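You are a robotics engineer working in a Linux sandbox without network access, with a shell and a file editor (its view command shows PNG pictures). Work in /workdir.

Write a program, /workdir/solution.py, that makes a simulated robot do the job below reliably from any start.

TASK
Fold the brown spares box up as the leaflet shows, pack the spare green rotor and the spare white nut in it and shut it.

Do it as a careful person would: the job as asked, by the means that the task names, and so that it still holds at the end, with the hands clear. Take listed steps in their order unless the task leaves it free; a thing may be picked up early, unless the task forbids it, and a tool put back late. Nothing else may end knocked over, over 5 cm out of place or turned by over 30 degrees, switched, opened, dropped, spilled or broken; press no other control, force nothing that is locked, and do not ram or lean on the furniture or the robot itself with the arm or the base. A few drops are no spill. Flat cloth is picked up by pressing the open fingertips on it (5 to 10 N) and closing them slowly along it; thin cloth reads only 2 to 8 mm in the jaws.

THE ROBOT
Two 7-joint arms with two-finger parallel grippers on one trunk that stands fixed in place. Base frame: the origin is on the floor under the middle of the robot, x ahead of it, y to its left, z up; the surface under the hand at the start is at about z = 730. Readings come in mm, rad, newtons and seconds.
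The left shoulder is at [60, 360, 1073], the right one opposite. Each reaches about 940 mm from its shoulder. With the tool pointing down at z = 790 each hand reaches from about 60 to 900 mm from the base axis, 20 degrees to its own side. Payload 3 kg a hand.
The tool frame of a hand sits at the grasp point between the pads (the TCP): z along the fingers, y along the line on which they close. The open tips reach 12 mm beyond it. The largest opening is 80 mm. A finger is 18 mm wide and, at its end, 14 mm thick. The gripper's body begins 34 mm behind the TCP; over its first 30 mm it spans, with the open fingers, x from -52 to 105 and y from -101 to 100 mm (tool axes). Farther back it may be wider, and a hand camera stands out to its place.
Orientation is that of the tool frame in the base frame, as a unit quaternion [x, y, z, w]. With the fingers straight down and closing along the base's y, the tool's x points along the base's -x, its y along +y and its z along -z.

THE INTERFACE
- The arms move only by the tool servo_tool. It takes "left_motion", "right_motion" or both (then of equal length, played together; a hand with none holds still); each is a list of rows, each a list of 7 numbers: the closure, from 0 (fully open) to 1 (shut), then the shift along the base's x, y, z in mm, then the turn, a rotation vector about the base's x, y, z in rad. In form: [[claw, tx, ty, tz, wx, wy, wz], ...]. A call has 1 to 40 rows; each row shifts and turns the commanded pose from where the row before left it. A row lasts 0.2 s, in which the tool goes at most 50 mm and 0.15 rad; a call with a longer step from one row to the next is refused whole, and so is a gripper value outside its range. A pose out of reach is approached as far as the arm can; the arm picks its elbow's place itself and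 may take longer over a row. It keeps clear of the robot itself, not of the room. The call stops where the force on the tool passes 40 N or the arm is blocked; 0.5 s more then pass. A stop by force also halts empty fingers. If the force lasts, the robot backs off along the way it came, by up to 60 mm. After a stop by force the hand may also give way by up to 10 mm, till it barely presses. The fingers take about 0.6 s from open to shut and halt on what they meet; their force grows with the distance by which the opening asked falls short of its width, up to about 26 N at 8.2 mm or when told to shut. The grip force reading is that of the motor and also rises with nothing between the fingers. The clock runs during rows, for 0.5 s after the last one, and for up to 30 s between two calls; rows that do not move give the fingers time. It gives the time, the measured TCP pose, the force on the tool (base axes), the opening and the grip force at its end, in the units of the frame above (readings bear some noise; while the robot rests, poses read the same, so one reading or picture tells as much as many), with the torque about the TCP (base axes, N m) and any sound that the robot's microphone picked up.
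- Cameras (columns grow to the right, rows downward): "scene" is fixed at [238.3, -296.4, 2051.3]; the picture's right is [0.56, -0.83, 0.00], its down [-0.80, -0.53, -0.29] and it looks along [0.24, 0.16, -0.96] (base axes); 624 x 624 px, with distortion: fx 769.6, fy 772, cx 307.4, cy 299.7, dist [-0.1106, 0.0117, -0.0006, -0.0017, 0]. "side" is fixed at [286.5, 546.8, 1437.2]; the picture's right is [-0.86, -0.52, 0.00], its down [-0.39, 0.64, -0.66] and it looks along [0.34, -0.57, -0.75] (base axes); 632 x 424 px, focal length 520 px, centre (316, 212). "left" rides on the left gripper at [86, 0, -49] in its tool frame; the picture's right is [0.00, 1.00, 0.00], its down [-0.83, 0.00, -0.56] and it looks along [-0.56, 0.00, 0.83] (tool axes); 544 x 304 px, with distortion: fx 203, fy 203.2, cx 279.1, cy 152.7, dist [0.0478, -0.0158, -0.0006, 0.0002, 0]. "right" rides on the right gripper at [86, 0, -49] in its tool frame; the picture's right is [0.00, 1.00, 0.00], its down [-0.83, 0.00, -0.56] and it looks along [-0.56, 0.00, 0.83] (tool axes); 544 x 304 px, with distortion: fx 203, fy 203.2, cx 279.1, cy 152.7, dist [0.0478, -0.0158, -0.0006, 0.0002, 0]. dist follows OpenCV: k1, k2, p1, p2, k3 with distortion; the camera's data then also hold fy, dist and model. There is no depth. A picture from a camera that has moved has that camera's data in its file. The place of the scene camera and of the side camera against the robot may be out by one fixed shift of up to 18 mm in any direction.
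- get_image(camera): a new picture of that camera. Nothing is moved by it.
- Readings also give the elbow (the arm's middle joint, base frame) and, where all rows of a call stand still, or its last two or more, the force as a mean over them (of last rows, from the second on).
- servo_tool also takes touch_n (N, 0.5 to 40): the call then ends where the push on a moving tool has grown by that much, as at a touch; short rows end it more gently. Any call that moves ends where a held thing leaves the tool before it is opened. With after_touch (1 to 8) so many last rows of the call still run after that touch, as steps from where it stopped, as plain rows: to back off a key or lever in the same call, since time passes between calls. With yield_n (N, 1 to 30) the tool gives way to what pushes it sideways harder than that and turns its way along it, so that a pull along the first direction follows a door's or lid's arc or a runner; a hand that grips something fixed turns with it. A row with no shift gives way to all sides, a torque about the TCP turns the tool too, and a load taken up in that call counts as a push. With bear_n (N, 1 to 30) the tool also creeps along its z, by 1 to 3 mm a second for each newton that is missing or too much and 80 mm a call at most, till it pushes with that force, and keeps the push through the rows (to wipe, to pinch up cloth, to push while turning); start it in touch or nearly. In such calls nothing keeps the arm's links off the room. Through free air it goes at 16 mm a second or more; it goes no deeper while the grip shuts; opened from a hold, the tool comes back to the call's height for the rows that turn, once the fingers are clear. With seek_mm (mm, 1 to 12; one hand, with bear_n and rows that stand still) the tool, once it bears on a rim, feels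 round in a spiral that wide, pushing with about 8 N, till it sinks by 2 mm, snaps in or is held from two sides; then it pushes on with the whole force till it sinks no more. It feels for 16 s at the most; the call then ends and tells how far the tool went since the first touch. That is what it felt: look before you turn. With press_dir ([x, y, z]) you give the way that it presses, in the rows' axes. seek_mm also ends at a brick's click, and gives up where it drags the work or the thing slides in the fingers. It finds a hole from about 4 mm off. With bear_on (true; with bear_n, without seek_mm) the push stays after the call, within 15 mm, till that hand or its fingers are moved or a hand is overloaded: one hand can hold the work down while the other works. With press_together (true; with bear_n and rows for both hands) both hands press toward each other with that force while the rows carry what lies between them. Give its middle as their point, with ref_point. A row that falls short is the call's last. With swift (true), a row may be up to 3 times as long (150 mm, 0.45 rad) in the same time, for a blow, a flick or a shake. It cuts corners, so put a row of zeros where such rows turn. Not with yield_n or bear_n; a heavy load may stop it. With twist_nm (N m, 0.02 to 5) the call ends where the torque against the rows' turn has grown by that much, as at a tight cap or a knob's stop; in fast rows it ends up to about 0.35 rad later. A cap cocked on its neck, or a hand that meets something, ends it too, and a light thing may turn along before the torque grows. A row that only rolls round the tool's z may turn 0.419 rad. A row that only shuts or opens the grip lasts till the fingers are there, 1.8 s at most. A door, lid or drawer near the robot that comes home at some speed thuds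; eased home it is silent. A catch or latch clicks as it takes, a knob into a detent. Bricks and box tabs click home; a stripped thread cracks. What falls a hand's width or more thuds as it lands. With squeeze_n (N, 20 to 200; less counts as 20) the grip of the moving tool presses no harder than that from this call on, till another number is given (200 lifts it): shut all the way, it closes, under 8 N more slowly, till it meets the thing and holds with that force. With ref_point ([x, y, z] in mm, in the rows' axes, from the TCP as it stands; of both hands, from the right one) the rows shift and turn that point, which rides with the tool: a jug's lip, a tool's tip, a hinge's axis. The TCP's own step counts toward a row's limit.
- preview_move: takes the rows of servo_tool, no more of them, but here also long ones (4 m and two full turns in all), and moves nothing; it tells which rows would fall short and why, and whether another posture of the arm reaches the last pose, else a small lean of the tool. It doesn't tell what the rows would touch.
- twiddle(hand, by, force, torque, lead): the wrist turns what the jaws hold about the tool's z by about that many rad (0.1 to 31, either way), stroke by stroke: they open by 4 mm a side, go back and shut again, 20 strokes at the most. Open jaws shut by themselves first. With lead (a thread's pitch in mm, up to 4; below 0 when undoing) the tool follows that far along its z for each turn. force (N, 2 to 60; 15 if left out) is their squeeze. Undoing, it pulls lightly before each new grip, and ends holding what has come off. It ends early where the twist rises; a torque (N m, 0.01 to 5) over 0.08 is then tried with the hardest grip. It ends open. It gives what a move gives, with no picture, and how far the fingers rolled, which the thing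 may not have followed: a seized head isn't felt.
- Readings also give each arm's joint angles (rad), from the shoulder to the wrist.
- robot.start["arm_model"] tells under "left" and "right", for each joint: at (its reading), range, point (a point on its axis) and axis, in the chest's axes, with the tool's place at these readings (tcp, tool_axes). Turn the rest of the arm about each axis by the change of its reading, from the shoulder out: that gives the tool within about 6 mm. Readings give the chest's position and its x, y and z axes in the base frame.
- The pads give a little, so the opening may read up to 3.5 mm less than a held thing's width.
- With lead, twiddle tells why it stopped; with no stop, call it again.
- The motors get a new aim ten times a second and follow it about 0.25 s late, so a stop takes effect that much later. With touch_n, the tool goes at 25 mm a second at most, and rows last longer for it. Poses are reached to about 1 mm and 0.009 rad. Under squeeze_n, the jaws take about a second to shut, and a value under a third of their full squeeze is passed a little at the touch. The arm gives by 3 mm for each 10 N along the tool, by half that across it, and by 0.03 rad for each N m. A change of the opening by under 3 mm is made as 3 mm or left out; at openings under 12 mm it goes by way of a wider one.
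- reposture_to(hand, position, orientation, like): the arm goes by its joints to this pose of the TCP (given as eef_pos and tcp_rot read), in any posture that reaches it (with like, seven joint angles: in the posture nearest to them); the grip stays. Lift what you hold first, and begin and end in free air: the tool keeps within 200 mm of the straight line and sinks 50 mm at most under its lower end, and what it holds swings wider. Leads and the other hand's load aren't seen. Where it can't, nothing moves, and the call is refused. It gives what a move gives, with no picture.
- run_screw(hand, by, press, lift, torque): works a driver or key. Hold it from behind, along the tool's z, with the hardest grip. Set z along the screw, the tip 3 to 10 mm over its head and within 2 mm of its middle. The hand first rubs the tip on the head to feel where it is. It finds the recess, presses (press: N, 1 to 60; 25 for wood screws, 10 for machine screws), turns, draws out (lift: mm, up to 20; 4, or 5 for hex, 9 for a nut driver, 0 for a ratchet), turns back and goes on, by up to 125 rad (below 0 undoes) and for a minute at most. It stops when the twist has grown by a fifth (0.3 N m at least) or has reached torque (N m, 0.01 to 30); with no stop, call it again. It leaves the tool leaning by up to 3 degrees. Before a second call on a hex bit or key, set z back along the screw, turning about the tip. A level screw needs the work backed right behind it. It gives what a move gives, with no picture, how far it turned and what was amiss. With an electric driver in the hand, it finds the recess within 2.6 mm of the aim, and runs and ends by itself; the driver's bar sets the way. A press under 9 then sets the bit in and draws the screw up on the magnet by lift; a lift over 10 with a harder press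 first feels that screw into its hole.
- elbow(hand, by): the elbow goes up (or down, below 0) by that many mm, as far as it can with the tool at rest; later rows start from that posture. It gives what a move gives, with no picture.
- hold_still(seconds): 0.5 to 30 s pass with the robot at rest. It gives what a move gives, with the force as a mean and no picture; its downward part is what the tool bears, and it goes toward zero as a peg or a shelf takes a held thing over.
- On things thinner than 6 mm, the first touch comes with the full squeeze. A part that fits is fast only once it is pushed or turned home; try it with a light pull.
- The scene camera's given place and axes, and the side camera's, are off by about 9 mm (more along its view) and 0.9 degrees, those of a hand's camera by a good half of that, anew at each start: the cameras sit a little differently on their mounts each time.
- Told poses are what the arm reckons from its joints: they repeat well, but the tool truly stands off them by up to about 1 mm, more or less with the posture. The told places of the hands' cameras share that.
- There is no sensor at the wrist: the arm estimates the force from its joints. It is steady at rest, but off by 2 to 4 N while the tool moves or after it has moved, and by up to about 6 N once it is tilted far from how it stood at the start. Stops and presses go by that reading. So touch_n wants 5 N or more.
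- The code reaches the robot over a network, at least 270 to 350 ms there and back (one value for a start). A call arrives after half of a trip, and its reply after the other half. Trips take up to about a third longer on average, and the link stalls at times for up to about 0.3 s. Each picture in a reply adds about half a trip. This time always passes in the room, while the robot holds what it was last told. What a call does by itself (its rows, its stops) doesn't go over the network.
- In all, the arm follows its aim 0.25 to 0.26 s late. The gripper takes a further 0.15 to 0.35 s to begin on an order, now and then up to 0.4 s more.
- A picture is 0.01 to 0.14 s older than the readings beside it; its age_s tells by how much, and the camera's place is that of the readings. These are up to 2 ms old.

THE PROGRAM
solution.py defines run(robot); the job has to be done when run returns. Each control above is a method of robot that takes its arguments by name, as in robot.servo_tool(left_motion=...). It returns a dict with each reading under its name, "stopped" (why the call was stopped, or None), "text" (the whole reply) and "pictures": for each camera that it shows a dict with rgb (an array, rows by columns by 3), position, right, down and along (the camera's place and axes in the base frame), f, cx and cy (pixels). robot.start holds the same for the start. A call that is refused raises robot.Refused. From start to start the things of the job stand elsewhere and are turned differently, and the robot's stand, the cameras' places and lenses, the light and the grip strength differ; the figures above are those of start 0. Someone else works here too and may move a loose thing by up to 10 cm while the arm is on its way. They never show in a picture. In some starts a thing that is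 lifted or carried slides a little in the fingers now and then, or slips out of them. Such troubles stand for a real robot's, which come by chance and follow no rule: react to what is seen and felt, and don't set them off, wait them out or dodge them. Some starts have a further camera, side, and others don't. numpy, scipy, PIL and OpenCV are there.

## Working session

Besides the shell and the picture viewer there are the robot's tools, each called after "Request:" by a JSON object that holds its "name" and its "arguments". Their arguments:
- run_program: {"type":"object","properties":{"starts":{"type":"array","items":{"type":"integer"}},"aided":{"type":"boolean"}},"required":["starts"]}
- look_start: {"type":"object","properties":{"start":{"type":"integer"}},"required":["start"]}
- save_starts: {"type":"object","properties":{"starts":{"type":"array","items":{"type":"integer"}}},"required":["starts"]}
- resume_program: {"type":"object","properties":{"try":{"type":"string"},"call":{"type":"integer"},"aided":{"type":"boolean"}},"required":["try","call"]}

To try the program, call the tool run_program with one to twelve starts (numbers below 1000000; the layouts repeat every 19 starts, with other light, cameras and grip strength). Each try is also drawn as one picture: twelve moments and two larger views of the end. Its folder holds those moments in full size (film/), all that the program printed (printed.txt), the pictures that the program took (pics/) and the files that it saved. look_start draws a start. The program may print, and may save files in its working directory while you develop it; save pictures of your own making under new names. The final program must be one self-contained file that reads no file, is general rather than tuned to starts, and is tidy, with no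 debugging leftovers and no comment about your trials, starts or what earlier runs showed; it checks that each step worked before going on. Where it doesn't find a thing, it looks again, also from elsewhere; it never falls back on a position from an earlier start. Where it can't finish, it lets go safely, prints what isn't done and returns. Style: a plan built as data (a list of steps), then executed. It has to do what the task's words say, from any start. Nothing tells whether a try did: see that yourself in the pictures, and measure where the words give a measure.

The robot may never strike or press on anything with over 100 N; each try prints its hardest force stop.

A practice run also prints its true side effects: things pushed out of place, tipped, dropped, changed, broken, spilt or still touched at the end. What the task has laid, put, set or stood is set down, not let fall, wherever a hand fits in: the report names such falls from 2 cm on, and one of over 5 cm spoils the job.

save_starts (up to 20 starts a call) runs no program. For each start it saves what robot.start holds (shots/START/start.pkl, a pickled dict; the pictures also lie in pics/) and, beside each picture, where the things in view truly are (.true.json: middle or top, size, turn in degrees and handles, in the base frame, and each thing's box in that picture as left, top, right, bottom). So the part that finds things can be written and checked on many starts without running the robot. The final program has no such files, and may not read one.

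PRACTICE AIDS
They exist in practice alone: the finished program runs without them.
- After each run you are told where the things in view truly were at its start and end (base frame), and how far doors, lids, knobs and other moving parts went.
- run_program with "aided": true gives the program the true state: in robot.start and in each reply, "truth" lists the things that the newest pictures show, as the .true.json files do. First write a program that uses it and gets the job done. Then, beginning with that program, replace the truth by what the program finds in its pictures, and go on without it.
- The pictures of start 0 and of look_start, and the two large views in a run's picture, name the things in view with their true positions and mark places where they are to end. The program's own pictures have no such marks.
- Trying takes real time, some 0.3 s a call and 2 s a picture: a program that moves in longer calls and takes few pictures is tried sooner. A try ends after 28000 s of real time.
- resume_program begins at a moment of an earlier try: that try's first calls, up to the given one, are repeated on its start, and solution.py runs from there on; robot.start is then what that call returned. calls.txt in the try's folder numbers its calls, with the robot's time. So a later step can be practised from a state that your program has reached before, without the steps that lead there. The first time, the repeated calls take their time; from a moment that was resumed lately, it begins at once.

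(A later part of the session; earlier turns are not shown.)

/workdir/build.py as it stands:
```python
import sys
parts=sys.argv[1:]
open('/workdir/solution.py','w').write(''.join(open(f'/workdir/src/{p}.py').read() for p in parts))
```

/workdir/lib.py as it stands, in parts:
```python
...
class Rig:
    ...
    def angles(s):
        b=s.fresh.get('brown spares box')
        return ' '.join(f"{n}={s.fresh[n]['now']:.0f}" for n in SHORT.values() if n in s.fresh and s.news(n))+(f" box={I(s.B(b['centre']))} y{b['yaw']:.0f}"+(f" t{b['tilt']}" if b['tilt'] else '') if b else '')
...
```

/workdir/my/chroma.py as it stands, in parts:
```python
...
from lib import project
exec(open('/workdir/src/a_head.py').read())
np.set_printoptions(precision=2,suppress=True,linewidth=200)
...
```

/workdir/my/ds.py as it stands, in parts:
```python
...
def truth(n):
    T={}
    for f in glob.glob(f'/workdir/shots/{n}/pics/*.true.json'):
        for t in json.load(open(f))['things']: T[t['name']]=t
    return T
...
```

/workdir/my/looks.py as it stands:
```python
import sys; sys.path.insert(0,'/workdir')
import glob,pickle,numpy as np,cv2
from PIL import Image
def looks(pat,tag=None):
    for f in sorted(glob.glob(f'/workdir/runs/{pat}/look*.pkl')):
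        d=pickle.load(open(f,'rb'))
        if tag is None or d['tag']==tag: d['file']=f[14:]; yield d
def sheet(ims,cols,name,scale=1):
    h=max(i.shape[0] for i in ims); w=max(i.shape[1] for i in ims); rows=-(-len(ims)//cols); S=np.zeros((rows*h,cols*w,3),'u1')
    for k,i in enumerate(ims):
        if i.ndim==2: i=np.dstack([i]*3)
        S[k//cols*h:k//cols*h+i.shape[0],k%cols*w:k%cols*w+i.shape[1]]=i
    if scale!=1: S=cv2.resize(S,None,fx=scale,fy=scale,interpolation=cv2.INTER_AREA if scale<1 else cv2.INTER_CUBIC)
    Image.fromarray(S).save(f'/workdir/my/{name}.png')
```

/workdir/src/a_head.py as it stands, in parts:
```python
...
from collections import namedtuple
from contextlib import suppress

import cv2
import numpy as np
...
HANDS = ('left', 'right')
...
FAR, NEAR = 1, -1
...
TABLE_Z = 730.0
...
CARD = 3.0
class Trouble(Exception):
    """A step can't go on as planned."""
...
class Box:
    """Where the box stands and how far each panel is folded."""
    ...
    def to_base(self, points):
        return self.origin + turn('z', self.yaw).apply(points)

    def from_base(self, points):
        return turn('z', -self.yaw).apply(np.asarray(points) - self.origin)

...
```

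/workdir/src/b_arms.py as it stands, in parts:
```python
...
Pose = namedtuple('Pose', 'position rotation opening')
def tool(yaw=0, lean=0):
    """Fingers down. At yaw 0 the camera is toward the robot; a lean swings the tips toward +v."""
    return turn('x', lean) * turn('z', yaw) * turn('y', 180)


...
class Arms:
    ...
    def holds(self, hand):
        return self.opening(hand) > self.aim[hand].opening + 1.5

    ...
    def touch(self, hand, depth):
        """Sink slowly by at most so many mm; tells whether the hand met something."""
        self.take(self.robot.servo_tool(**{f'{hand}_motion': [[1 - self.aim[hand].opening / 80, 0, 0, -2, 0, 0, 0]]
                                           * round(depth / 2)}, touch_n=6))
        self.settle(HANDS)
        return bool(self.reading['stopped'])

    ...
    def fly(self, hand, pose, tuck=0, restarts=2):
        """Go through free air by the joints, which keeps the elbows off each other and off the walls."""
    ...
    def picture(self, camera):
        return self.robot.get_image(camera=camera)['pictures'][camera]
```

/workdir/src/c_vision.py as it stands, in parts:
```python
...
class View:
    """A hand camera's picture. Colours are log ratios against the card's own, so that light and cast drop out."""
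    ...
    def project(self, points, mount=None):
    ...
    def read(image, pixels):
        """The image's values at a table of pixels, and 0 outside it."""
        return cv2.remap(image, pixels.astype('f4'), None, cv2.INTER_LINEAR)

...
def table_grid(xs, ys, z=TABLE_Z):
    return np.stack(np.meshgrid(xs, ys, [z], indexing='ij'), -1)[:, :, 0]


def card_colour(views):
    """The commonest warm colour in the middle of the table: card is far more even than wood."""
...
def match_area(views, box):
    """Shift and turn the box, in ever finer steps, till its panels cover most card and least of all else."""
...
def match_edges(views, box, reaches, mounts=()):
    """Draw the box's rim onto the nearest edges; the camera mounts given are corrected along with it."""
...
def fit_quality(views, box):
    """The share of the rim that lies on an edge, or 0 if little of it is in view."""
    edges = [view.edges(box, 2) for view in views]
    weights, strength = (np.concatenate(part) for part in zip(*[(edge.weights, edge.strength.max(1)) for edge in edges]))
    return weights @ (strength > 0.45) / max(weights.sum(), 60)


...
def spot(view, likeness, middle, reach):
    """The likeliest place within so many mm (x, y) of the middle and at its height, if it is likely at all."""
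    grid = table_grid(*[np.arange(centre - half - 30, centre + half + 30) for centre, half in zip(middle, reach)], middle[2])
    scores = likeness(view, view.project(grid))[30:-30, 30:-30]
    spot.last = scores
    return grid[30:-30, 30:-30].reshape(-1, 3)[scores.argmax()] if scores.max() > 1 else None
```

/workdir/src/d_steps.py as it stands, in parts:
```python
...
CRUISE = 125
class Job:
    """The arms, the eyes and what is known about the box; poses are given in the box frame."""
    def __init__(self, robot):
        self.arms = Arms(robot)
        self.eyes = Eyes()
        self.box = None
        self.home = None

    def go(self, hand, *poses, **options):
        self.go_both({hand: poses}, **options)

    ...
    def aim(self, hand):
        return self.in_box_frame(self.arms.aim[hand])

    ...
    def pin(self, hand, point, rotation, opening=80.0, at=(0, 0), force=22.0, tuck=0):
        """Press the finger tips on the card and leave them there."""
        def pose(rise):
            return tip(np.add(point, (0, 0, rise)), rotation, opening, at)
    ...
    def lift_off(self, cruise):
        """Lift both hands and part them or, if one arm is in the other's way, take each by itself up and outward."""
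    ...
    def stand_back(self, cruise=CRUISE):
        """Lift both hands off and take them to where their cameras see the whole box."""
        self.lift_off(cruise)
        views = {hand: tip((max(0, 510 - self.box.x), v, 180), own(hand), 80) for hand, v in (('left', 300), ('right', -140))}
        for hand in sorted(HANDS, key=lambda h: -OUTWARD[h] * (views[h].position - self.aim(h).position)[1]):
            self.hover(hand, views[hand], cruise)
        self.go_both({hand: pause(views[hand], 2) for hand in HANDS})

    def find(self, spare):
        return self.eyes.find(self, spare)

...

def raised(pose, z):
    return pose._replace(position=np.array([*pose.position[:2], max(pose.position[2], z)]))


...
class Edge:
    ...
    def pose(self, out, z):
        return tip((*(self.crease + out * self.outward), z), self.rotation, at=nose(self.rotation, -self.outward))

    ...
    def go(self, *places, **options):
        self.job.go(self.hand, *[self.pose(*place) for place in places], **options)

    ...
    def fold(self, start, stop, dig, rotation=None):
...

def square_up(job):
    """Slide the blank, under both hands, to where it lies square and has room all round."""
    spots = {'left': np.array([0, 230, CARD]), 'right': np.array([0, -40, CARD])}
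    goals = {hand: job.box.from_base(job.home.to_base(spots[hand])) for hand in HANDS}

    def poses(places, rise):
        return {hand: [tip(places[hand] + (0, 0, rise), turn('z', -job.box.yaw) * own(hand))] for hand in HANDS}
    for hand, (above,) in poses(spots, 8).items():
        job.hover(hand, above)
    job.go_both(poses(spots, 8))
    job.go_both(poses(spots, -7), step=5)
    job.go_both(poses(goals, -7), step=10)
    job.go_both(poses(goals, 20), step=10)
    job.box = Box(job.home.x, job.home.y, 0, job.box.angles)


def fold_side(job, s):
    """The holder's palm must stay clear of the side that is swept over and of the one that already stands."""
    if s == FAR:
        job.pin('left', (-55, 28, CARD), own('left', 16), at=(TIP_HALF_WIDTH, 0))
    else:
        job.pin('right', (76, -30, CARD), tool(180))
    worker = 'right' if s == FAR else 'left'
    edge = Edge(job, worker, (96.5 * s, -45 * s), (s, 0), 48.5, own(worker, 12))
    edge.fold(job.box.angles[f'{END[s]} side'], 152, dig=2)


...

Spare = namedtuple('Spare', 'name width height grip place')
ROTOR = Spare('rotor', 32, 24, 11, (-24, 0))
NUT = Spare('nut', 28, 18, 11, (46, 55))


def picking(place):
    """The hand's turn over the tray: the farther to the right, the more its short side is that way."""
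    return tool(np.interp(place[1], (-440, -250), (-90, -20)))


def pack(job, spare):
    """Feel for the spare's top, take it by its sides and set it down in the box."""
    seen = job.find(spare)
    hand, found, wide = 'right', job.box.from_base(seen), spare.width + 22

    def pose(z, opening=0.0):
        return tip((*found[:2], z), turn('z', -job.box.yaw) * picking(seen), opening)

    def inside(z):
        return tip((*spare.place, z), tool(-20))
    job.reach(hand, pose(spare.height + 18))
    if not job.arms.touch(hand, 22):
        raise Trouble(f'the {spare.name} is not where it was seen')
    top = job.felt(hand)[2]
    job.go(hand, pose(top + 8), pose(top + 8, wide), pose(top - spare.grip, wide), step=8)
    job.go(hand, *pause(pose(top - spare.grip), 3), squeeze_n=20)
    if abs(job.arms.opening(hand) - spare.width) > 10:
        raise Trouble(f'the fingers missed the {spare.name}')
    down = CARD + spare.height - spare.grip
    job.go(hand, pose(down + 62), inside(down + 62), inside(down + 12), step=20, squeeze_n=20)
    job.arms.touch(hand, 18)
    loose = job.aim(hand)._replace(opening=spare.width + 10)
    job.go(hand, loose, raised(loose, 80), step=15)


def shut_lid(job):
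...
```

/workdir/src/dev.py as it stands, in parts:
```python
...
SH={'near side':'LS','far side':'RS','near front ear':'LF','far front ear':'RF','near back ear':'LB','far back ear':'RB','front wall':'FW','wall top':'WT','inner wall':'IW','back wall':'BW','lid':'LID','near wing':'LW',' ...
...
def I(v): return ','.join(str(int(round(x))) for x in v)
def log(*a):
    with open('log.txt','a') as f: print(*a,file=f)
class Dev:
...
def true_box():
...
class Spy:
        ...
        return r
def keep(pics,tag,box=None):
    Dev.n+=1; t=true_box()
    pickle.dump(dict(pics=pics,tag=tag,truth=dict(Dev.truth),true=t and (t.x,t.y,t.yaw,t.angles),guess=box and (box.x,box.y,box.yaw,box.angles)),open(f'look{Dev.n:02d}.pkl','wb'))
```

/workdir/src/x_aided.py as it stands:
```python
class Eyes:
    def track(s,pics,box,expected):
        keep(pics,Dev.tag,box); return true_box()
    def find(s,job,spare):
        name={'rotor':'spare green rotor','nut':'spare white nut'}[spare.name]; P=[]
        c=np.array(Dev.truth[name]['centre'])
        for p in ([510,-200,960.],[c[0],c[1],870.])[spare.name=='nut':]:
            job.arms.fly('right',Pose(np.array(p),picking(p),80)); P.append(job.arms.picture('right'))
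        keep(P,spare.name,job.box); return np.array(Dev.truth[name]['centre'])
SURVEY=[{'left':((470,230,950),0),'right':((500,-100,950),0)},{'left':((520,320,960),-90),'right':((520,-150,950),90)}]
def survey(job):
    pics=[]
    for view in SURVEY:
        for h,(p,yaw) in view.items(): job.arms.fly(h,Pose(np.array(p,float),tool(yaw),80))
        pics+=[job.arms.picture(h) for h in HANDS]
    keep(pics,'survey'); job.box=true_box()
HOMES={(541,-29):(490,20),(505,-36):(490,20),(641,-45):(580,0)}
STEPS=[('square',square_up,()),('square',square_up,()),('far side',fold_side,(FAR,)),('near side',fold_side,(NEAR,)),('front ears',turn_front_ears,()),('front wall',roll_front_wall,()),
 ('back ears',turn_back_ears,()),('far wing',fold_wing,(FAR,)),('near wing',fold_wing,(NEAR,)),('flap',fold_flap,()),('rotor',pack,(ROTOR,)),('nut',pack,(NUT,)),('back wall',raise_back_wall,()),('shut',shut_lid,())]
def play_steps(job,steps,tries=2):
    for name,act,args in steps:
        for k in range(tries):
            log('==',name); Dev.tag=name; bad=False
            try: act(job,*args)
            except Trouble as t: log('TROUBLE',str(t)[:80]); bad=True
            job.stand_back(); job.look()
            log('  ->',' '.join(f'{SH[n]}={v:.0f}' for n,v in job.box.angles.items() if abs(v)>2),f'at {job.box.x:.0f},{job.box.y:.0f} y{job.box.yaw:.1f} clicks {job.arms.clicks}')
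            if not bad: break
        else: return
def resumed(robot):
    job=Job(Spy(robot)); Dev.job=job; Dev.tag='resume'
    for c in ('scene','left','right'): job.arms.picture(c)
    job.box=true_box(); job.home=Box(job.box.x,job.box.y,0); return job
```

```bash
cd /workdir && cp -r src my/src_0 && python3 - <<'E'
s=open('/workdir/src/c_vision.py').read()
s=s.replace("    spot.last = scores\n","")
s+='''
class Eyes:
    """The hand cameras, what has been learnt about their mounts and colours, and a map of what is in the way."""

    CELL, CORNER = 4, np.array([100, -500])

    def __init__(self, arms):
        self.arms = arms
        self.mounts, self.colours, self.depths = {}, {}, None

    def view(self, hand, picture=None):
        return View(picture or self.arms.picture(hand), self.mounts[hand], self.colours[hand])

    def calibrate(self, rounds, guess):
        """The flat blank, seen by each hand from two sides, shows how each camera sits on its mount."""
        for hand in HANDS:
            self.mounts[hand] = np.zeros(6)
            self.colours[hand] = card_colour([View(pictures[hand], self.mounts[hand]) for pictures in rounds])
        views = [self.view(hand, pictures[hand]) for pictures in rounds for hand in HANDS]
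        box = match_edges(views, match_area(views, guess), (10, 6, 4, 2, 2), list(self.mounts.values()))
        self.chart(views)
        return box if min(fit_quality(views[:2], box), fit_quality(views[2:], box)) > GOOD_FIT else None

    def chart(self, views):
        """How deep each place lies in something that is neither table nor card; below 0, how far clear of it."""
        grid = table_grid(*[corner + self.CELL * np.arange(320) for corner in self.CORNER])
        blocked = np.any([view.read(view.clear * (1 - view.brown), view.project(grid)) > 0.5 for view in views], 0)
        blocked = cv2.morphologyEx(blocked.astype('u1'), cv2.MORPH_OPEN, np.ones((3, 3)))
        inside, outside = (cv2.distanceTransform(image, cv2.DIST_L2, 3) for image in (blocked, 1 - blocked))
        self.depths = self.CELL * (inside - outside)

    def crowding(self, room, box):
        """By how many mm a step would be short of room or of reach with the box here; below 0, what it has to spare."""
        cells = np.clip(np.round((box.to_base(room.points)[:, :2] - self.CORNER) / self.CELL).astype(int), 0, 319)
        return max(self.depths[tuple(cells.T)].max(), room.nearest - box.x, box.x - 612, -35 - box.y, box.y - 120)


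GOOD_FIT = 0.65
Room = namedtuple('Room', 'nearest points')


def room(nearest, *patches):
    """How near to the robot a step can be done, and the patches (u from, u to, v from, v to) it needs free."""
    return Room(nearest, np.concatenate([table_grid(np.linspace(*patch[:2], 25), np.linspace(*patch[2:], 25), 0).reshape(-1, 3)
                                         for patch in patches]))


'''
open('/workdir/src/c_vision.py','w').write(s)

s=open('/workdir/src/d_steps.py').read()
s=s.replace("""        self.eyes = Eyes()
        self.box = None
        self.home = None
""","""        self.eyes = Eyes(self.arms)
        self.box = None
""")
a=s.index("    def find(self, spare):"); b=s.index("def raised(pose, z):")
s=s[:a]+'''    def pictures_from(self, places, shift):
        for hand, (x, y, z, yaw) in places.items():
            self.arms.fly(hand, Pose(np.array([x + shift[0], y + shift[1], z], float), tool(yaw), 80))
        return {hand: self.arms.picture(hand) for hand in HANDS}

    def survey(self):
        """Find the blank, from other places again if need be."""
        for shift in SURVEY_SHIFTS:
            self.box = self.eyes.calibrate([self.pictures_from(places, shift) for places in SURVEY], Box(530, 2 * shift[1], 0))
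            if self.box:
                return
        raise Trouble('the flat blank is nowhere to be seen')

    def look(self, expected):
        """Stand back and fit the box to what the hands see; if that fails, look from higher up."""
        self.stand_back()
        views = [self.eyes.view(hand) for hand in HANDS]
        for shift in (*SURVEY_SHIFTS, None):
            box = fit_box(views, self.box, expected)
            if fit_quality(views, box) > GOOD_FIT:
                self.box, self.views = box, views
                return
            if shift:
                views = [self.eyes.view(*shot) for shot in self.pictures_from(SURVEY[1], shift).items()]
        raise Trouble('the box is nowhere to be seen')

    def find(self, spare):
        """Look for a spare from high up, from one place after another, and then from right above it."""
        def seen_from(place, middle, reach):
            self.arms.fly('right', Pose(np.array(place, float), picking(place), 80))
            return spot(self.eyes.view('right'), spare.likeness, (*middle[:2], TABLE_Z + spare.seen_at), reach)
        for place in SEARCH:
            seen = seen_from(place, (520, -130), (260, 420))
            for _ in range(3):
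                if seen is None:
                    break
                above = (*seen[:2], TABLE_Z + 140)
                seen = seen_from(above, seen, (110, 110))
                if seen is not None and np.hypot(*(seen - above)[:2]) < 25:
                    return seen
        raise Trouble(f'the {spare.name} is nowhere to be seen')

    def packed(self, spare):
        seen = spot(self.views[1], spare.likeness, self.box.origin + (0, 0, spare.seen_at), (110, 110))
        return seen is not None and np.all(abs(self.box.from_base(seen)[:2]) < 82)


SURVEY = [{'left': (470, 230, 950, 0), 'right': (500, -100, 950, 0)},
          {'left': (520, 320, 960, -90), 'right': (520, -150, 950, 90)}]
SURVEY_SHIFTS = ((0, 0), (50, 60), (30, -60))
SEARCH = ((510, -200, 960), (500, -380, 950), (440, -140, 930), (600, -60, 950))


'''+s[b:]
a=s.index("def square_up(job):"); b=s.index("def fold_side(job, s):")
s=s[:a]+'''def slide(job, home):
    """Drag the box under the open finger tips to where it lies square and has room."""
    spot_held = np.array([-17, 120, CARD])
    job.pin('left', spot_held, tool(), force=17)
    pressed = job.aim('left')
    job.box = home
    job.go('left', pressed, step=10, swing=0.05)
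    job.go('left', raised(pressed, 30), step=10)


'''+s[b:]
s=s.replace("""Spare = namedtuple('Spare', 'name width height grip place')
ROTOR = Spare('rotor', 32, 24, 11, (-24, 0))
NUT = Spare('nut', 28, 18, 11, (46, 55))
""","""Spare = namedtuple('Spare', 'name likeness seen_at width height grip place')
ROTOR = Spare('rotor', rotor_likeness, 26, 32, 24, 11, (-24, 0))
NUT = Spare('nut', nut_likeness, 15, 28, 18, 11, (46, 55))
""")
s=s.replace("""    job.go(hand, pose(down + 62), inside(down + 62), inside(down + 12), step=20, squeeze_n=20)
    job.arms.touch(hand, 18)
""","""    try:
        job.go(hand, pose(down + 62), inside(down + 62), inside(down + 12), step=20, squeeze_n=20)
    finally:
        if job.arms.holds(hand):
            job.arms.touch(hand, 78)
""")
s=s.rstrip('\n')+'\n\n\n'
open('/workdir/src/d_steps.py','w').write(s)
s=open('/workdir/src/a_head.py').read()
s=s.replace("from contextlib import suppress\n","from contextlib import suppress\nfrom functools import partial\n")
open('/workdir/src/a_head.py','w').write(s)
E
cat > src/e_plan.py <<'E'
# ----------------------------------------------------------------------------------------------- the plan

Step = namedtuple('Step', 'name action room folds spares', defaults=(None, {}, ()))
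Fold = namedtuple('Fold', 'least usual most')

BLANK = (-125, 150, -191, 346)
SIDE_ROOM = room(428, BLANK, (150, 243, -150, 10))
FRONT_ROOM = room(440, BLANK, (150, 190, -235, -70), (-12, 12, -230, -191), (38, 62, -272, -191))
BACK_ROOM = room(490, (-125, 135, -95, 380), (135, 190, 30, 235), (135, 245, 216, 375))

RAISED, TURNED_IN, SQUARE, TUCKABLE = Fold(55, 72, 110), Fold(40, 57, 120), Fold(75, 90, 105), Fold(52, 72, 125)
HIDDEN = Fold(45, 90, 125)

PLAN = [
    Step('stand the far side up', partial(fold_side, s=FAR), SIDE_ROOM, {'far side': RAISED}),
    Step('stand the near side up', partial(fold_side, s=NEAR), SIDE_ROOM, {'near side': RAISED}),
    Step('turn the front ears in', turn_front_ears, FRONT_ROOM, {'near front ear': TURNED_IN, 'far front ear': TURNED_IN}),
    Step('roll the front wall over the ears', roll_front_wall, FRONT_ROOM,
         {'front wall': SQUARE, 'wall top': HIDDEN, 'inner wall': HIDDEN, 'near side': SQUARE, 'far side': SQUARE,
          'near front ear': HIDDEN, 'far front ear': HIDDEN}),
    Step('turn the back ears in', turn_back_ears, BACK_ROOM, {'near back ear': SQUARE, 'far back ear': SQUARE}),
    Step('bend the far wing up', partial(fold_wing, s=FAR), BACK_ROOM, {'far wing': SQUARE}),
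    Step('bend the near wing up', partial(fold_wing, s=NEAR), BACK_ROOM, {'near wing': SQUARE}),
    Step('bend the flap up', fold_flap, BACK_ROOM, {'flap': TUCKABLE}),
    Step('pack the rotor', partial(pack, spare=ROTOR), spares=[ROTOR]),
    Step('pack the nut', partial(pack, spare=NUT), spares=[NUT]),
    Step('raise the back wall', raise_back_wall, BACK_ROOM,
         {'back wall': Fold(12, 26, 125), 'lid': Fold(-15, 0, 125), 'flap': Fold(40, 72, 125)}),
    Step('shut the lid', shut_lid, None, {'back wall': Fold(80, 89, 100), 'lid': Fold(82, 92, 105)}),
]
TRIES = 4


def make_room(job, steps):
    """Slide the box if it lies askew or the first of these steps would be cramped; the later ones have a say."""
    def cost(home):
        first, *later = (max(job.eyes.crowding(needed, home), -12) for needed in rooms)
        return first + sum(6 if lack > -3 else 0.1 * lack for lack in later) + 0.01 * np.hypot(home.x - 510, home.y - 20)
    rooms = list({id(step.room): step.room for step in steps if step.room}.values())
    home = min((Box(x, y, 0, job.box.angles) for x in range(420, 615, 5) for y in range(-35, 125, 5)), key=cost)
    bearable = max(0, job.eyes.crowding(rooms[0], home) + 6)
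    for _ in range(3):
        if abs(job.box.yaw) < 6 and job.eyes.crowding(rooms[0], job.box) <= bearable:
            return
        slide(job, home)
        job.look({})


def done(job, step):
    return (all(fold.least <= job.box.angles[name] <= fold.most for name, fold in step.folds.items())
            and all(map(job.packed, step.spares)))


def carry_out(job, steps):
    """Do the first of these steps, and again if the pictures don't show it done."""
    step = steps[0]
    for _ in range(TRIES):
        try:
            if step.room:
                make_room(job, steps)
            step.action(job)
        except Trouble as trouble:
            print(f'While trying to {step.name}: {trouble}')
        job.look({name: fold.usual for name, fold in step.folds.items()})
        if done(job, step):
            return
    raise Trouble(f'could not {step.name}')


def run(robot):
    job, steps = Job(robot), list(PLAN)
    try:
        job.survey()
        while steps:
            carry_out(job, steps)
            steps.pop(0)
        print('The box is folded, packed and shut.')
    except (Trouble, robot.Refused) as trouble:
        if job.box:
            with suppress(Trouble, robot.Refused):
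                job.lift_off(CRUISE)
        print(f'Stopped: {trouble}. Not done: {"; ".join(step.name for step in steps)}.')
E
cat > src/x_dev.py <<'E'

# ---- dev hooks
_run=run; _init=Job.__init__; _cal=Eyes.calibrate; _fit=fit_box; _carry=carry_out; _spot=spot; _slide=slide
def _i(s,robot): _init(s,robot); Dev.job=s
Job.__init__=_i
def errs(b,names=()):
    t=true_box()
    if b is None: return 'NONE'
    o=f'at {b.x:.0f},{b.y:.0f} y{b.yaw:.1f}'
    if t: o+=f' err {b.x-t.x:.1f},{b.y-t.y:.1f},{b.yaw-t.yaw:.1f}'
    return o+''.join(f' {SH[n]}={b.angles[n]:.0f}'+(f'({t.angles[n]:.0f})' if t else '') for n in names)
def _c(s,rounds,guess):
    b=_cal(s,rounds,guess); keep([p[h] for p in rounds for h in HANDS],'survey'); log('>> survey',errs(b))
    pickle.dump((s.mounts,s.colours,s.depths),open('eyes.pkl','wb')); return b
Eyes.calibrate=_c
def fit_box(views,box,expected):
    b=_fit(views,box,expected); keep([v.picture for v in views],Dev.tag,box,expected=expected,fit=(b.x,b.y,b.yaw,b.angles))
    log('>>',errs(b,expected),f'q{fit_quality(views,b):.2f} clicks {Dev.job.arms.clicks}'); return b
def spot(view,likeness,middle,reach):
    p=_spot(view,likeness,middle,reach); n='rotor' if likeness is rotor_likeness else 'nut'
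    t=Dev.truth.get({'rotor':'spare green rotor','nut':'spare white nut'}[n]); keep([view.picture],'spot '+n,Dev.job.box,middle=middle,reach=reach,found=p)
    log('>> spot',n,None if p is None else I(p[:2]),I(t['centre']) if t else ''); return p
def slide(job,home):
    log(f'== slide to {home.x},{home.y}',[round(float(job.eyes.crowding(r,home))) for r in (SIDE_ROOM,FRONT_ROOM,BACK_ROOM)]); _slide(job,home)
def carry_out(job,steps):
    Dev.tag=steps[0].name; log('==',Dev.tag); _carry(job,steps)
def print(*a): log('!!',*a); sys.stdout.write(' '.join(map(str,a))+'\n')
def resumed(robot,tr):
    import glob
    job=Job(Spy(robot)); Dev.tag='resume'
    job.eyes.mounts,job.eyes.colours,job.eyes.depths=pickle.load(open(glob.glob(f'/workdir/runs/{tr}*/eyes.pkl')[0],'rb'))
    pickle.dump((job.eyes.mounts,job.eyes.colours,job.eyes.depths),open('eyes.pkl','wb'))
    for c in ('scene','left','right'): job.arms.picture(c)
    job.box=true_box(); return job
def play(job,first,last=None):
    steps=PLAN[first:]
    try:
        for k in range(len(PLAN[first:last])): carry_out(job,steps[k:])
    except Trouble as t: print('END',t)
def run(robot): _run(Spy(robot))
E
python3 - <<'E'
s=open('/workdir/src/dev.py').read()
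s=s.replace("def keep(pics,tag,box=None):","def keep(pics,tag,box=None,**more):").replace("pickle.dump(dict(pics=pics,tag=tag,","pickle.dump(dict(**more,pics=pics,tag=tag,")
open('/workdir/src/dev.py','w').write(s.rstrip('\n')+'\n')
E
cat > B <<'E'
#!/bin/bash
cd /workdir && python3 build.py a_head b_arms c_vision d_steps e_plan dev x_dev "$@" && python3 -c "import solution"
E
chmod +x B; ./B; cd my; cat > v6.py <<'E'
import sys,time; sys.path.insert(0,'/workdir/my')
from looks import *
exec(''.join(open(f'/workdir/src/{p}.py').read() for p in ('a_head','b_arms','c_vision','d_steps','e_plan')))
class J: pass
for d in looks(sys.argv[1],'survey'):
    job=J(); job.eyes=Eyes(None); P=d['pics']; job.box=job.eyes.calibrate([dict(zip(HANDS,P[:2])),dict(zip(HANDS,P[2:]))],Box(530,0,0)); o=f"{d['file'][4:12]} {job.box.x:.0f},{job.box.y:.0f},{job.box.yaw:.0f}"; t=time.time()
    def slide(job,home):
        global o; job.box=home; o+=f' | {k}: {home.x},{home.y} {[round(float(job.eyes.crowding(r,home))) for r in (SIDE_ROOM,FRONT_ROOM,BACK_ROOM)]}'
    job.look=lambda e:0
    for k in (0,2,4): make_room(job,PLAN[k:])
    print(o,f'{time.time()-t:.1f}s')
E
python3 v6.py '078*'
```

```text
start19/ 541,-29,-7 | 0: 510,25 [-31, -15, -20] 0.7s
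start20/ 504,-37,-20 | 0: 510,20 [-31, -22, -20] 0.6s
start21/ 535,-0,5 | 0: 495,65 [-15, -13, -5] 0.7s
start22/ 587,-3,2 | 2: 565,35 [-38, -15, -38] 0.7s
start23/ 476,54,-15 | 0: 450,20 [-11, -10, 40] | 4: 505,20 [46, -8, -11] 0.6s
start24/ 422,-2,-21 | 0: 450,-20 [-15, -10, 40] | 4: 490,20 [23, -31, 4] 0.6s
start25/ 510,92,-6 | 0: 440,105 [-11, 20, 50] | 2: 480,110 [28, -10, 10] | 4: 505,20 [50, 38, -15] 0.7s
start26/ 641,-5,3 | 0: 595,20 [-15, -15, -15] 0.7s
start27/ 499,39,-12 | 0: 505,50 [-31, -15, -15] 0.9s
start28/ 467,1,24 | 0: 495,110 [-8, -10, -5] 0.7s
```

```bash
cd /workdir && ls && wc -l src/*.py && cat B && cat src/a_head.py src/b_arms.py
```

```text
B
__pycache__
build.py
card.py
dry.py
kin.py
lib.py
my
pics
prim.py
runs
shots
solution.py
src
start0
  182 src/a_head.py
  164 src/b_arms.py
  242 src/c_vision.py
  388 src/d_steps.py
   66 src/dev.py
   82 src/e_plan.py
    3 src/t.py
   33 src/x_aided.py
   40 src/x_dev.py
 1200 total
#!/bin/bash
cd /workdir && python3 build.py a_head b_arms c_vision d_steps e_plan dev x_dev "$@" && python3 -c "import solution"
"""Fold the brown spares box, pack the rotor and the nut in it and shut it.

One hand pins the card while the other lifts a panel and bends it well past its place, so that it springs back
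to about where it belongs. After every step both hand cameras look at the box, and a hinged model of the blank
is fitted to its outline: that gives the pose for the next step and tells whether the last one worked.

Box frame (mm): origin on the table under the middle of the base, u away from the robot, v toward the lid, z up.
Angles are in degrees; a panel that lies flat with its parent is at 0.
"""
import re
from collections import namedtuple
from contextlib import suppress
from functools import partial

import cv2
import numpy as np
from scipy.optimize import least_squares
from scipy.spatial.transform import Rotation

HANDS = ('left', 'right')
OUTWARD = {'left': 1, 'right': -1}
FAR, NEAR = 1, -1
END = {FAR: 'far', NEAR: 'near'}
TABLE_Z = 730.0
TIP, TIP_HALF_WIDTH, FINGER = 11.7, 9.0, 14.0
CARD = 3.0


class Trouble(Exception):
    """A step can't go on as planned."""


def sin(degrees):
    return np.sin(np.radians(degrees))


def cos(degrees):
    return np.cos(np.radians(degrees))


def turn(axis, degrees):
    return Rotation.from_euler(axis, degrees, degrees=True)


def between(corners, parts):
    """The corners of a path with each leg cut into so many parts, without the first corner."""
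    return [point for a, b in zip(corners, corners[1:]) for point in np.linspace(a, b, parts + 1)[1:]]


# ---------------------------------------------------------------------------------------------- the blank

Panel = namedtuple('Panel', 'parent hinge outward outline')


def blank_panels():
    """The die cut, parents before their children."""
    def strip(half, start, end):
        return [(-half, start), (half, start), (half, end), (-half, end)]

    panels = {
        'base': Panel(None, (0, 0), (1, 0), strip(96.5, -89, 89)),
        'front wall': Panel('base', (0, -89), (0, -1), strip(97.5, -89, -137)),
        'wall top': Panel('front wall', (0, -137), (0, -1), strip(96, -137, -144)),
        'inner wall': Panel('wall top', (0, -144), (0, -1), strip(94, -144, -191)),
        'back wall': Panel('base', (0, 89), (0, 1), strip(97, 89, 137)),
        'lid': Panel('back wall', (0, 137), (0, 1), strip(92, 137, 305.6)),
        'flap': Panel('lid', (0, 305.6), (0, 1), [(-88, 305.6), (88, 305.6), (76, 346), (-76, 346)]),
    }
    for s, end in END.items():
        for name, parent, hinge, outward, outline in (
                ('side', 'base', (96.5, 0), (s, 0), [(96.5, -86), (145, -86), (145, 86), (96.5, 86)]),
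                ('front ear', f'{end} side', (120, -86), (0, -1),
                 [(99.5, -86), (99.5, -146.5), (132, -146.5), (143, -127), (143, -86)]),
                ('back ear', f'{end} side', (120, 86), (0, 1), [(99.5, 86), (143, 86), (143, 141.5), (99.5, 141.5)]),
                ('wing', 'lid', (92, 220), (s, 0),
                 [(92, 143), (108, 151), (124, 168), (133, 188), (133, 283), (92, 298)])):
            panels[f'{end} {name}'] = Panel(parent, (s * hinge[0], hinge[1]), outward, [(s * u, v) for u, v in outline])
    return panels


def covers(panel, points):
    """Which of these points of the flat blank lie on the panel."""
    corners = np.array(panel.outline, float)
    sides, offsets = np.roll(corners, -1, 0) - corners, points[:, None, :2] - corners
    hands = np.sign(sides[:, 0] * offsets[..., 1] - sides[:, 1] * offsets[..., 0])
    return np.abs(hands.sum(1)) == len(corners)


def blank_rim(spacing=9):
    """Points round each panel: the panel's number, the place, the way along and out, and the fold it lies on, if any."""
    rim = []
    for number, (name, panel) in enumerate(PANELS.items()):
        corners = np.array([(u, v, 0) for u, v in panel.outline], float)
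        for start, stop in zip(corners, np.roll(corners, -1, 0)):
            length = np.linalg.norm(stop - start)
            along, count = (stop - start) / length, int(length / spacing)
            out = np.cross(along, (0, 0, 1))
            out *= np.sign(out @ (start - corners.mean(0)))
            for share in (np.arange(count) + 0.5) / max(count, 1):
                point = start + share * (stop - start)
                beyond = [other for other in PANELS.values() if covers(other, (point + out)[None])[0]]
                if not any(other.parent == name for other in beyond):
                    rim.append((number, point, along, out, bool(beyond)))
    return Rim(*map(np.array, zip(*rim)))


Rim = namedtuple('Rim', 'panel point along out crease')
PANELS = blank_panels()
HINGES = [name for name in PANELS if name != 'base']
RIM = blank_rim()


class Box:
    """Where the box stands and how far each panel is folded."""

    def __init__(self, x, y, yaw, angles=None):
        self.x, self.y, self.yaw = x, y, yaw
        self.angles = {**dict.fromkeys(HINGES, 0.0), **(angles or {})}

    @property
    def origin(self):
        return np.array([self.x, self.y, TABLE_Z])

    def to_base(self, points):
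        return self.origin + turn('z', self.yaw).apply(points)

    def from_base(self, points):
        return turn('z', -self.yaw).apply(np.asarray(points) - self.origin)

    def moved(self, dx, dy, dyaw):
        return Box(self.x + dx, self.y + dy, self.yaw + dyaw, self.angles)

    def folded(self, angles):
        return Box(self.x, self.y, self.yaw, {**self.angles, **angles})

    def frames(self):
        """For each panel, the turn and the shift that take its points on the flat blank to the base frame."""
        axes = [np.radians(self.angles[name]) * np.array([PANELS[name].outward[1], -PANELS[name].outward[0], 0])
                for name in HINGES]
        frames = {'base': (turn('z', self.yaw).as_matrix(), self.origin + (0, 0, CARD / 2))}
        for name, fold in zip(HINGES, Rotation.from_rotvec(axes).as_matrix()):
            (spin, shift), hinge = frames[PANELS[name].parent], np.array([*PANELS[name].hinge, 0])
            frames[name] = spin @ fold, shift + spin @ (hinge - fold @ hinge)
        return [np.array(part) for part in zip(*frames.values())]

    def place(self, points, eye=None):
        """Where points of the flat blank, one for each of the rim's, are now; with an eye, on the face that it sees."""
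        spins, shifts = (part[RIM.panel] for part in self.frames())
        placed = np.einsum('nij,nj->ni', spins, points) + shifts
        if eye is not None:
            placed += CARD / 2 * spins[..., 2] * np.sign(np.sum(spins[..., 2] * (eye - placed), 1))[:, None]
        return placed

    def shows(self, eye):
        """How much each point of the rim counts as an edge for this eye: none if hidden, half if its panel is edge-on."""
        points = self.place(RIM.point)
        shown = 1.0 * (~RIM.crease | (np.array([0, *self.angles.values()])[RIM.panel] > 45))
        for number, (panel, spin, shift) in enumerate(zip(PANELS.values(), *self.frames())):
            source, targets = (eye - shift) @ spin, (points - shift) @ spin
            behind = np.flatnonzero(targets[:, 2] * np.sign(source[2]) < -2.5)
            share = source[2] / (source[2] - targets[behind, 2:])
            shown[behind[covers(panel, source + share * (targets[behind] - source))]] = 0
            shown[RIM.panel == number] *= np.clip(abs(source[2]) / 40, 0.5, 1)
        return shown


def front_chain(wall, top, inner, along):
    """(v, z) on the outer face of the inner wall, so far along it, for these three folds."""
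    point, heading = np.array([-89, CARD / 2]), 0
    for fold, length in ((wall, 48), (top, 7), (inner, along)):
        heading += fold
        point = point + length * np.array([-cos(heading), sin(heading)])
    return point - CARD / 2 * np.array([sin(heading), cos(heading)])


def lid_chain(wall, lid, along, off=0.0):
    """(v, z) so far along the lid and so far off its middle plane to the outside."""
    heading = wall + lid
    return np.array([89 + 48 * cos(wall) + along * cos(heading) + off * sin(heading),
                     CARD / 2 + 48 * sin(wall) + along * sin(heading) - off * cos(heading)])


# ----------------------------------------------------------------------------------------------- the arms

Pose = namedtuple('Pose', 'position rotation opening')


def tool(yaw=0, lean=0):
    """Fingers down. At yaw 0 the camera is toward the robot; a lean swings the tips toward +v."""
    return turn('x', lean) * turn('z', yaw) * turn('y', 180)


def own(hand, lean=0):
    """Jaws along u, with the camera, and the lean if any, to the hand's own side."""
    return tool(-90 * OUTWARD[hand], -OUTWARD[hand] * lean)


def tip(point, rotation, opening=0.0, at=(0, 0), depth=TIP):
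    """The pose that puts a place on the finger tips (x and y in the tool frame) at this point."""
    return Pose(np.array(point, float) - rotation.apply([*at, depth]), rotation, opening)


def nose(rotation, heading, opening=0.0):
    """The place on the finger tips that comes first along a level heading."""
    x, y, _ = rotation.inv().apply([*heading, 0])
    return (np.sign(x) * TIP_HALF_WIDTH, 0) if abs(x) > abs(y) else (0, np.sign(y) * (FINGER + opening / 2))


def posture(start, hand, pose, elbow_out):
    """Joint angles that reach a pose with the elbow swung outward, but no farther from the middle than given."""
    model = {key: np.array(value, float) for key, value in start['arm_model'][hand].items()
             if key in ('at', 'range', 'point', 'axis', 'tcp', 'tool_axes')}
    easy = np.radians(EASY_JOINTS[hand])
    axes = model['axis'] / np.linalg.norm(model['axis'], axis=1, keepdims=True)

    def misfit(joints):
        spin, shift = np.eye(3), np.array(start['chest position'], float)
        for index, joint in enumerate(Rotation.from_rotvec(axes * (joints - model['at'])[:, None]).as_matrix()):
            point = model['point'][index]
            shift, spin = shift + spin @ (point - joint @ point), spin @ joint
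            if index == 3:
                rise = -OUTWARD[hand] * (spin @ axes[3])[2]
                excess = max(0, OUTWARD[hand] * (shift + spin @ point)[1] - elbow_out)
        twist = pose.rotation.inv() * Rotation.from_matrix(spin @ model['tool_axes'].T)
        return [*(shift + spin @ model['tcp'] - pose.position), *(300 * twist.as_rotvec()),
                30 * (rise - sin(SPLAY)), excess, *(3 * (joints - easy)[[0, 2]])]
    low, high = model['range'].T.copy()
    low[2] = -0.4
    guesses = [[*easy[:6], roll] for roll in (-1, 1.5)]
    return min((least_squares(misfit, guess, bounds=(low + 0.05, high - 0.05)) for guess in guesses),
               key=lambda fit: round(fit.cost)).x


EASY_JOINTS = {'left': (-60, 30, 70, 140, -45, 35, -50), 'right': (10, 22, 15, 132, -8, 32, -60)}
SPLAY = 30
ELBOW_OUT = {'left': 520, 'right': 385}


class Arms:
    """Plays paths of poses in the base frame and keeps the newest readings."""

    def __init__(self, robot):
        self.robot = robot
        self.reading = robot.start
        self.aim = {hand: self.pose(hand) for hand in HANDS}
        self.clicks = 0

    def pose(self, hand):
        return Pose(np.array(self.reading[f'{hand}_eef_pos'], float),
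                    Rotation.from_quat(self.reading[f'{hand}_tcp_rot']), self.opening(hand))

    def opening(self, hand):
        return float(np.clip(self.reading[f'{hand}_gripper_width'], 0, 80))

    def holds(self, hand):
        return self.opening(hand) > self.aim[hand].opening + 1.5

    def force(self, hand):
        return np.array(self.reading[f'{hand}_force'], float)

    def play(self, paths, step=45.0, swing=0.13, restarts=2, **options):
        """Move along the paths (of equal length) in rows of at most so many mm and rad."""
        stations = self.stations(paths, step, swing)
        while stations:
            batch = stations[:40]
            rows = {f'{hand}_motion': self.rows(self.aim[hand], [s[hand] for s in batch]) for hand in paths}
            self.take(self.robot.servo_tool(**rows, **options))
            stopped = self.reading['stopped']
            if stopped:
                row = re.search(r'row (\d+)', stopped)
                reached = min(int(row.group(1)), len(batch)) - 1 if row else len(batch) - 1
                self.aim.update(batch[reached])
                self.recover(paths, restarts, 'squeeze_n' not in options if 'left the tool' in stopped else step <= 12)
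                rest = {hand: [station[hand] for station in stations[reached:]] for hand in paths}
                return self.play(rest, step, swing, restarts - 1, **options)
            self.aim.update(batch[-1])
            if 'out of reach' in self.reading['text']:
                self.settle(paths)
                raise Trouble('a pose is out of reach')
            stations = stations[40:]

    def touch(self, hand, depth):
        """Sink slowly by at most so many mm; tells whether the hand met something."""
        self.take(self.robot.servo_tool(**{f'{hand}_motion': [[1 - self.aim[hand].opening / 80, 0, 0, -2, 0, 0, 0]]
                                           * round(depth / 2)}, touch_n=6))
        self.settle(HANDS)
        return bool(self.reading['stopped'])

    def settle(self, hands):
        for hand in hands:
            self.aim[hand] = self.pose(hand)._replace(opening=self.aim[hand].opening)

    def recover(self, moving, restarts, harmless=False):
        """A stop eases both hands: press the holding one down again if the move is worth another try."""
        stopped = self.reading['stopped']
        held = {hand: [self.aim[hand]] for hand in HANDS if hand not in moving}
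        self.settle(HANDS)
        if not restarts or not (harmless or any(f'({hand} hand)' in stopped for hand in held)):
            raise Trouble(stopped)
        if held:
            self.play(held, step=4, restarts=0)

    def stations(self, paths, step, swing):
        """Cut the paths into rows; each station holds the poses at the end of one row."""
        stations, last = [], {hand: self.aim[hand] for hand in paths}
        for poses in zip(*paths.values()):
            goal = dict(zip(paths, poses))
            legs = {hand: self.leg(last[hand], goal[hand]) for hand in paths}
            parts = max(max(np.linalg.norm(shift) / step, np.linalg.norm(spin) / swing) for shift, spin in legs.values())
            parts = max(1, int(np.ceil(parts - 1e-6)))
            for share in np.arange(1, parts + 1) / parts:
                stations.append({hand: Pose(last[hand].position + share * shift,
                                            Rotation.from_rotvec(share * spin) * last[hand].rotation, goal[hand].opening)
                                 for hand, (shift, spin) in legs.items()})
            last = goal
        return stations

    @staticmethod
    def leg(start, goal):
        return goal.position - start.position, (goal.rotation * start.rotation.inv()).as_rotvec()

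    def rows(self, start, poses):
        return [[float(1 - goal.opening / 80), *map(float, np.concatenate(self.leg(last, goal)))]
                for last, goal in zip([start] + poses, poses)]

    def take(self, reading):
        self.reading = reading
        self.clicks += ''.join(re.findall(r'heard:.*', reading['text'])).count('click')

    def fly(self, hand, pose, tuck=0, restarts=2):
        """Go through free air by the joints, which keeps the elbows off each other and off the walls."""
        joints = posture(self.robot.start, hand, pose, ELBOW_OUT[hand] - tuck)
        try:
            self.take(self.robot.reposture_to(hand=hand, position=pose.position.tolist(),
                                              orientation=pose.rotation.as_quat().tolist(), like=joints.tolist()))
        except self.robot.Refused as refusal:
            raise Trouble(f'the {hand} arm has no way there: {refusal}') from refusal
        if self.reading['stopped']:
            self.recover([hand], restarts)
            return self.fly(hand, pose, tuck, restarts - 1)
        self.aim[hand] = pose._replace(opening=self.aim[hand].opening)

    def picture(self, camera):
        return self.robot.get_image(camera=camera)['pictures'][camera]
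```

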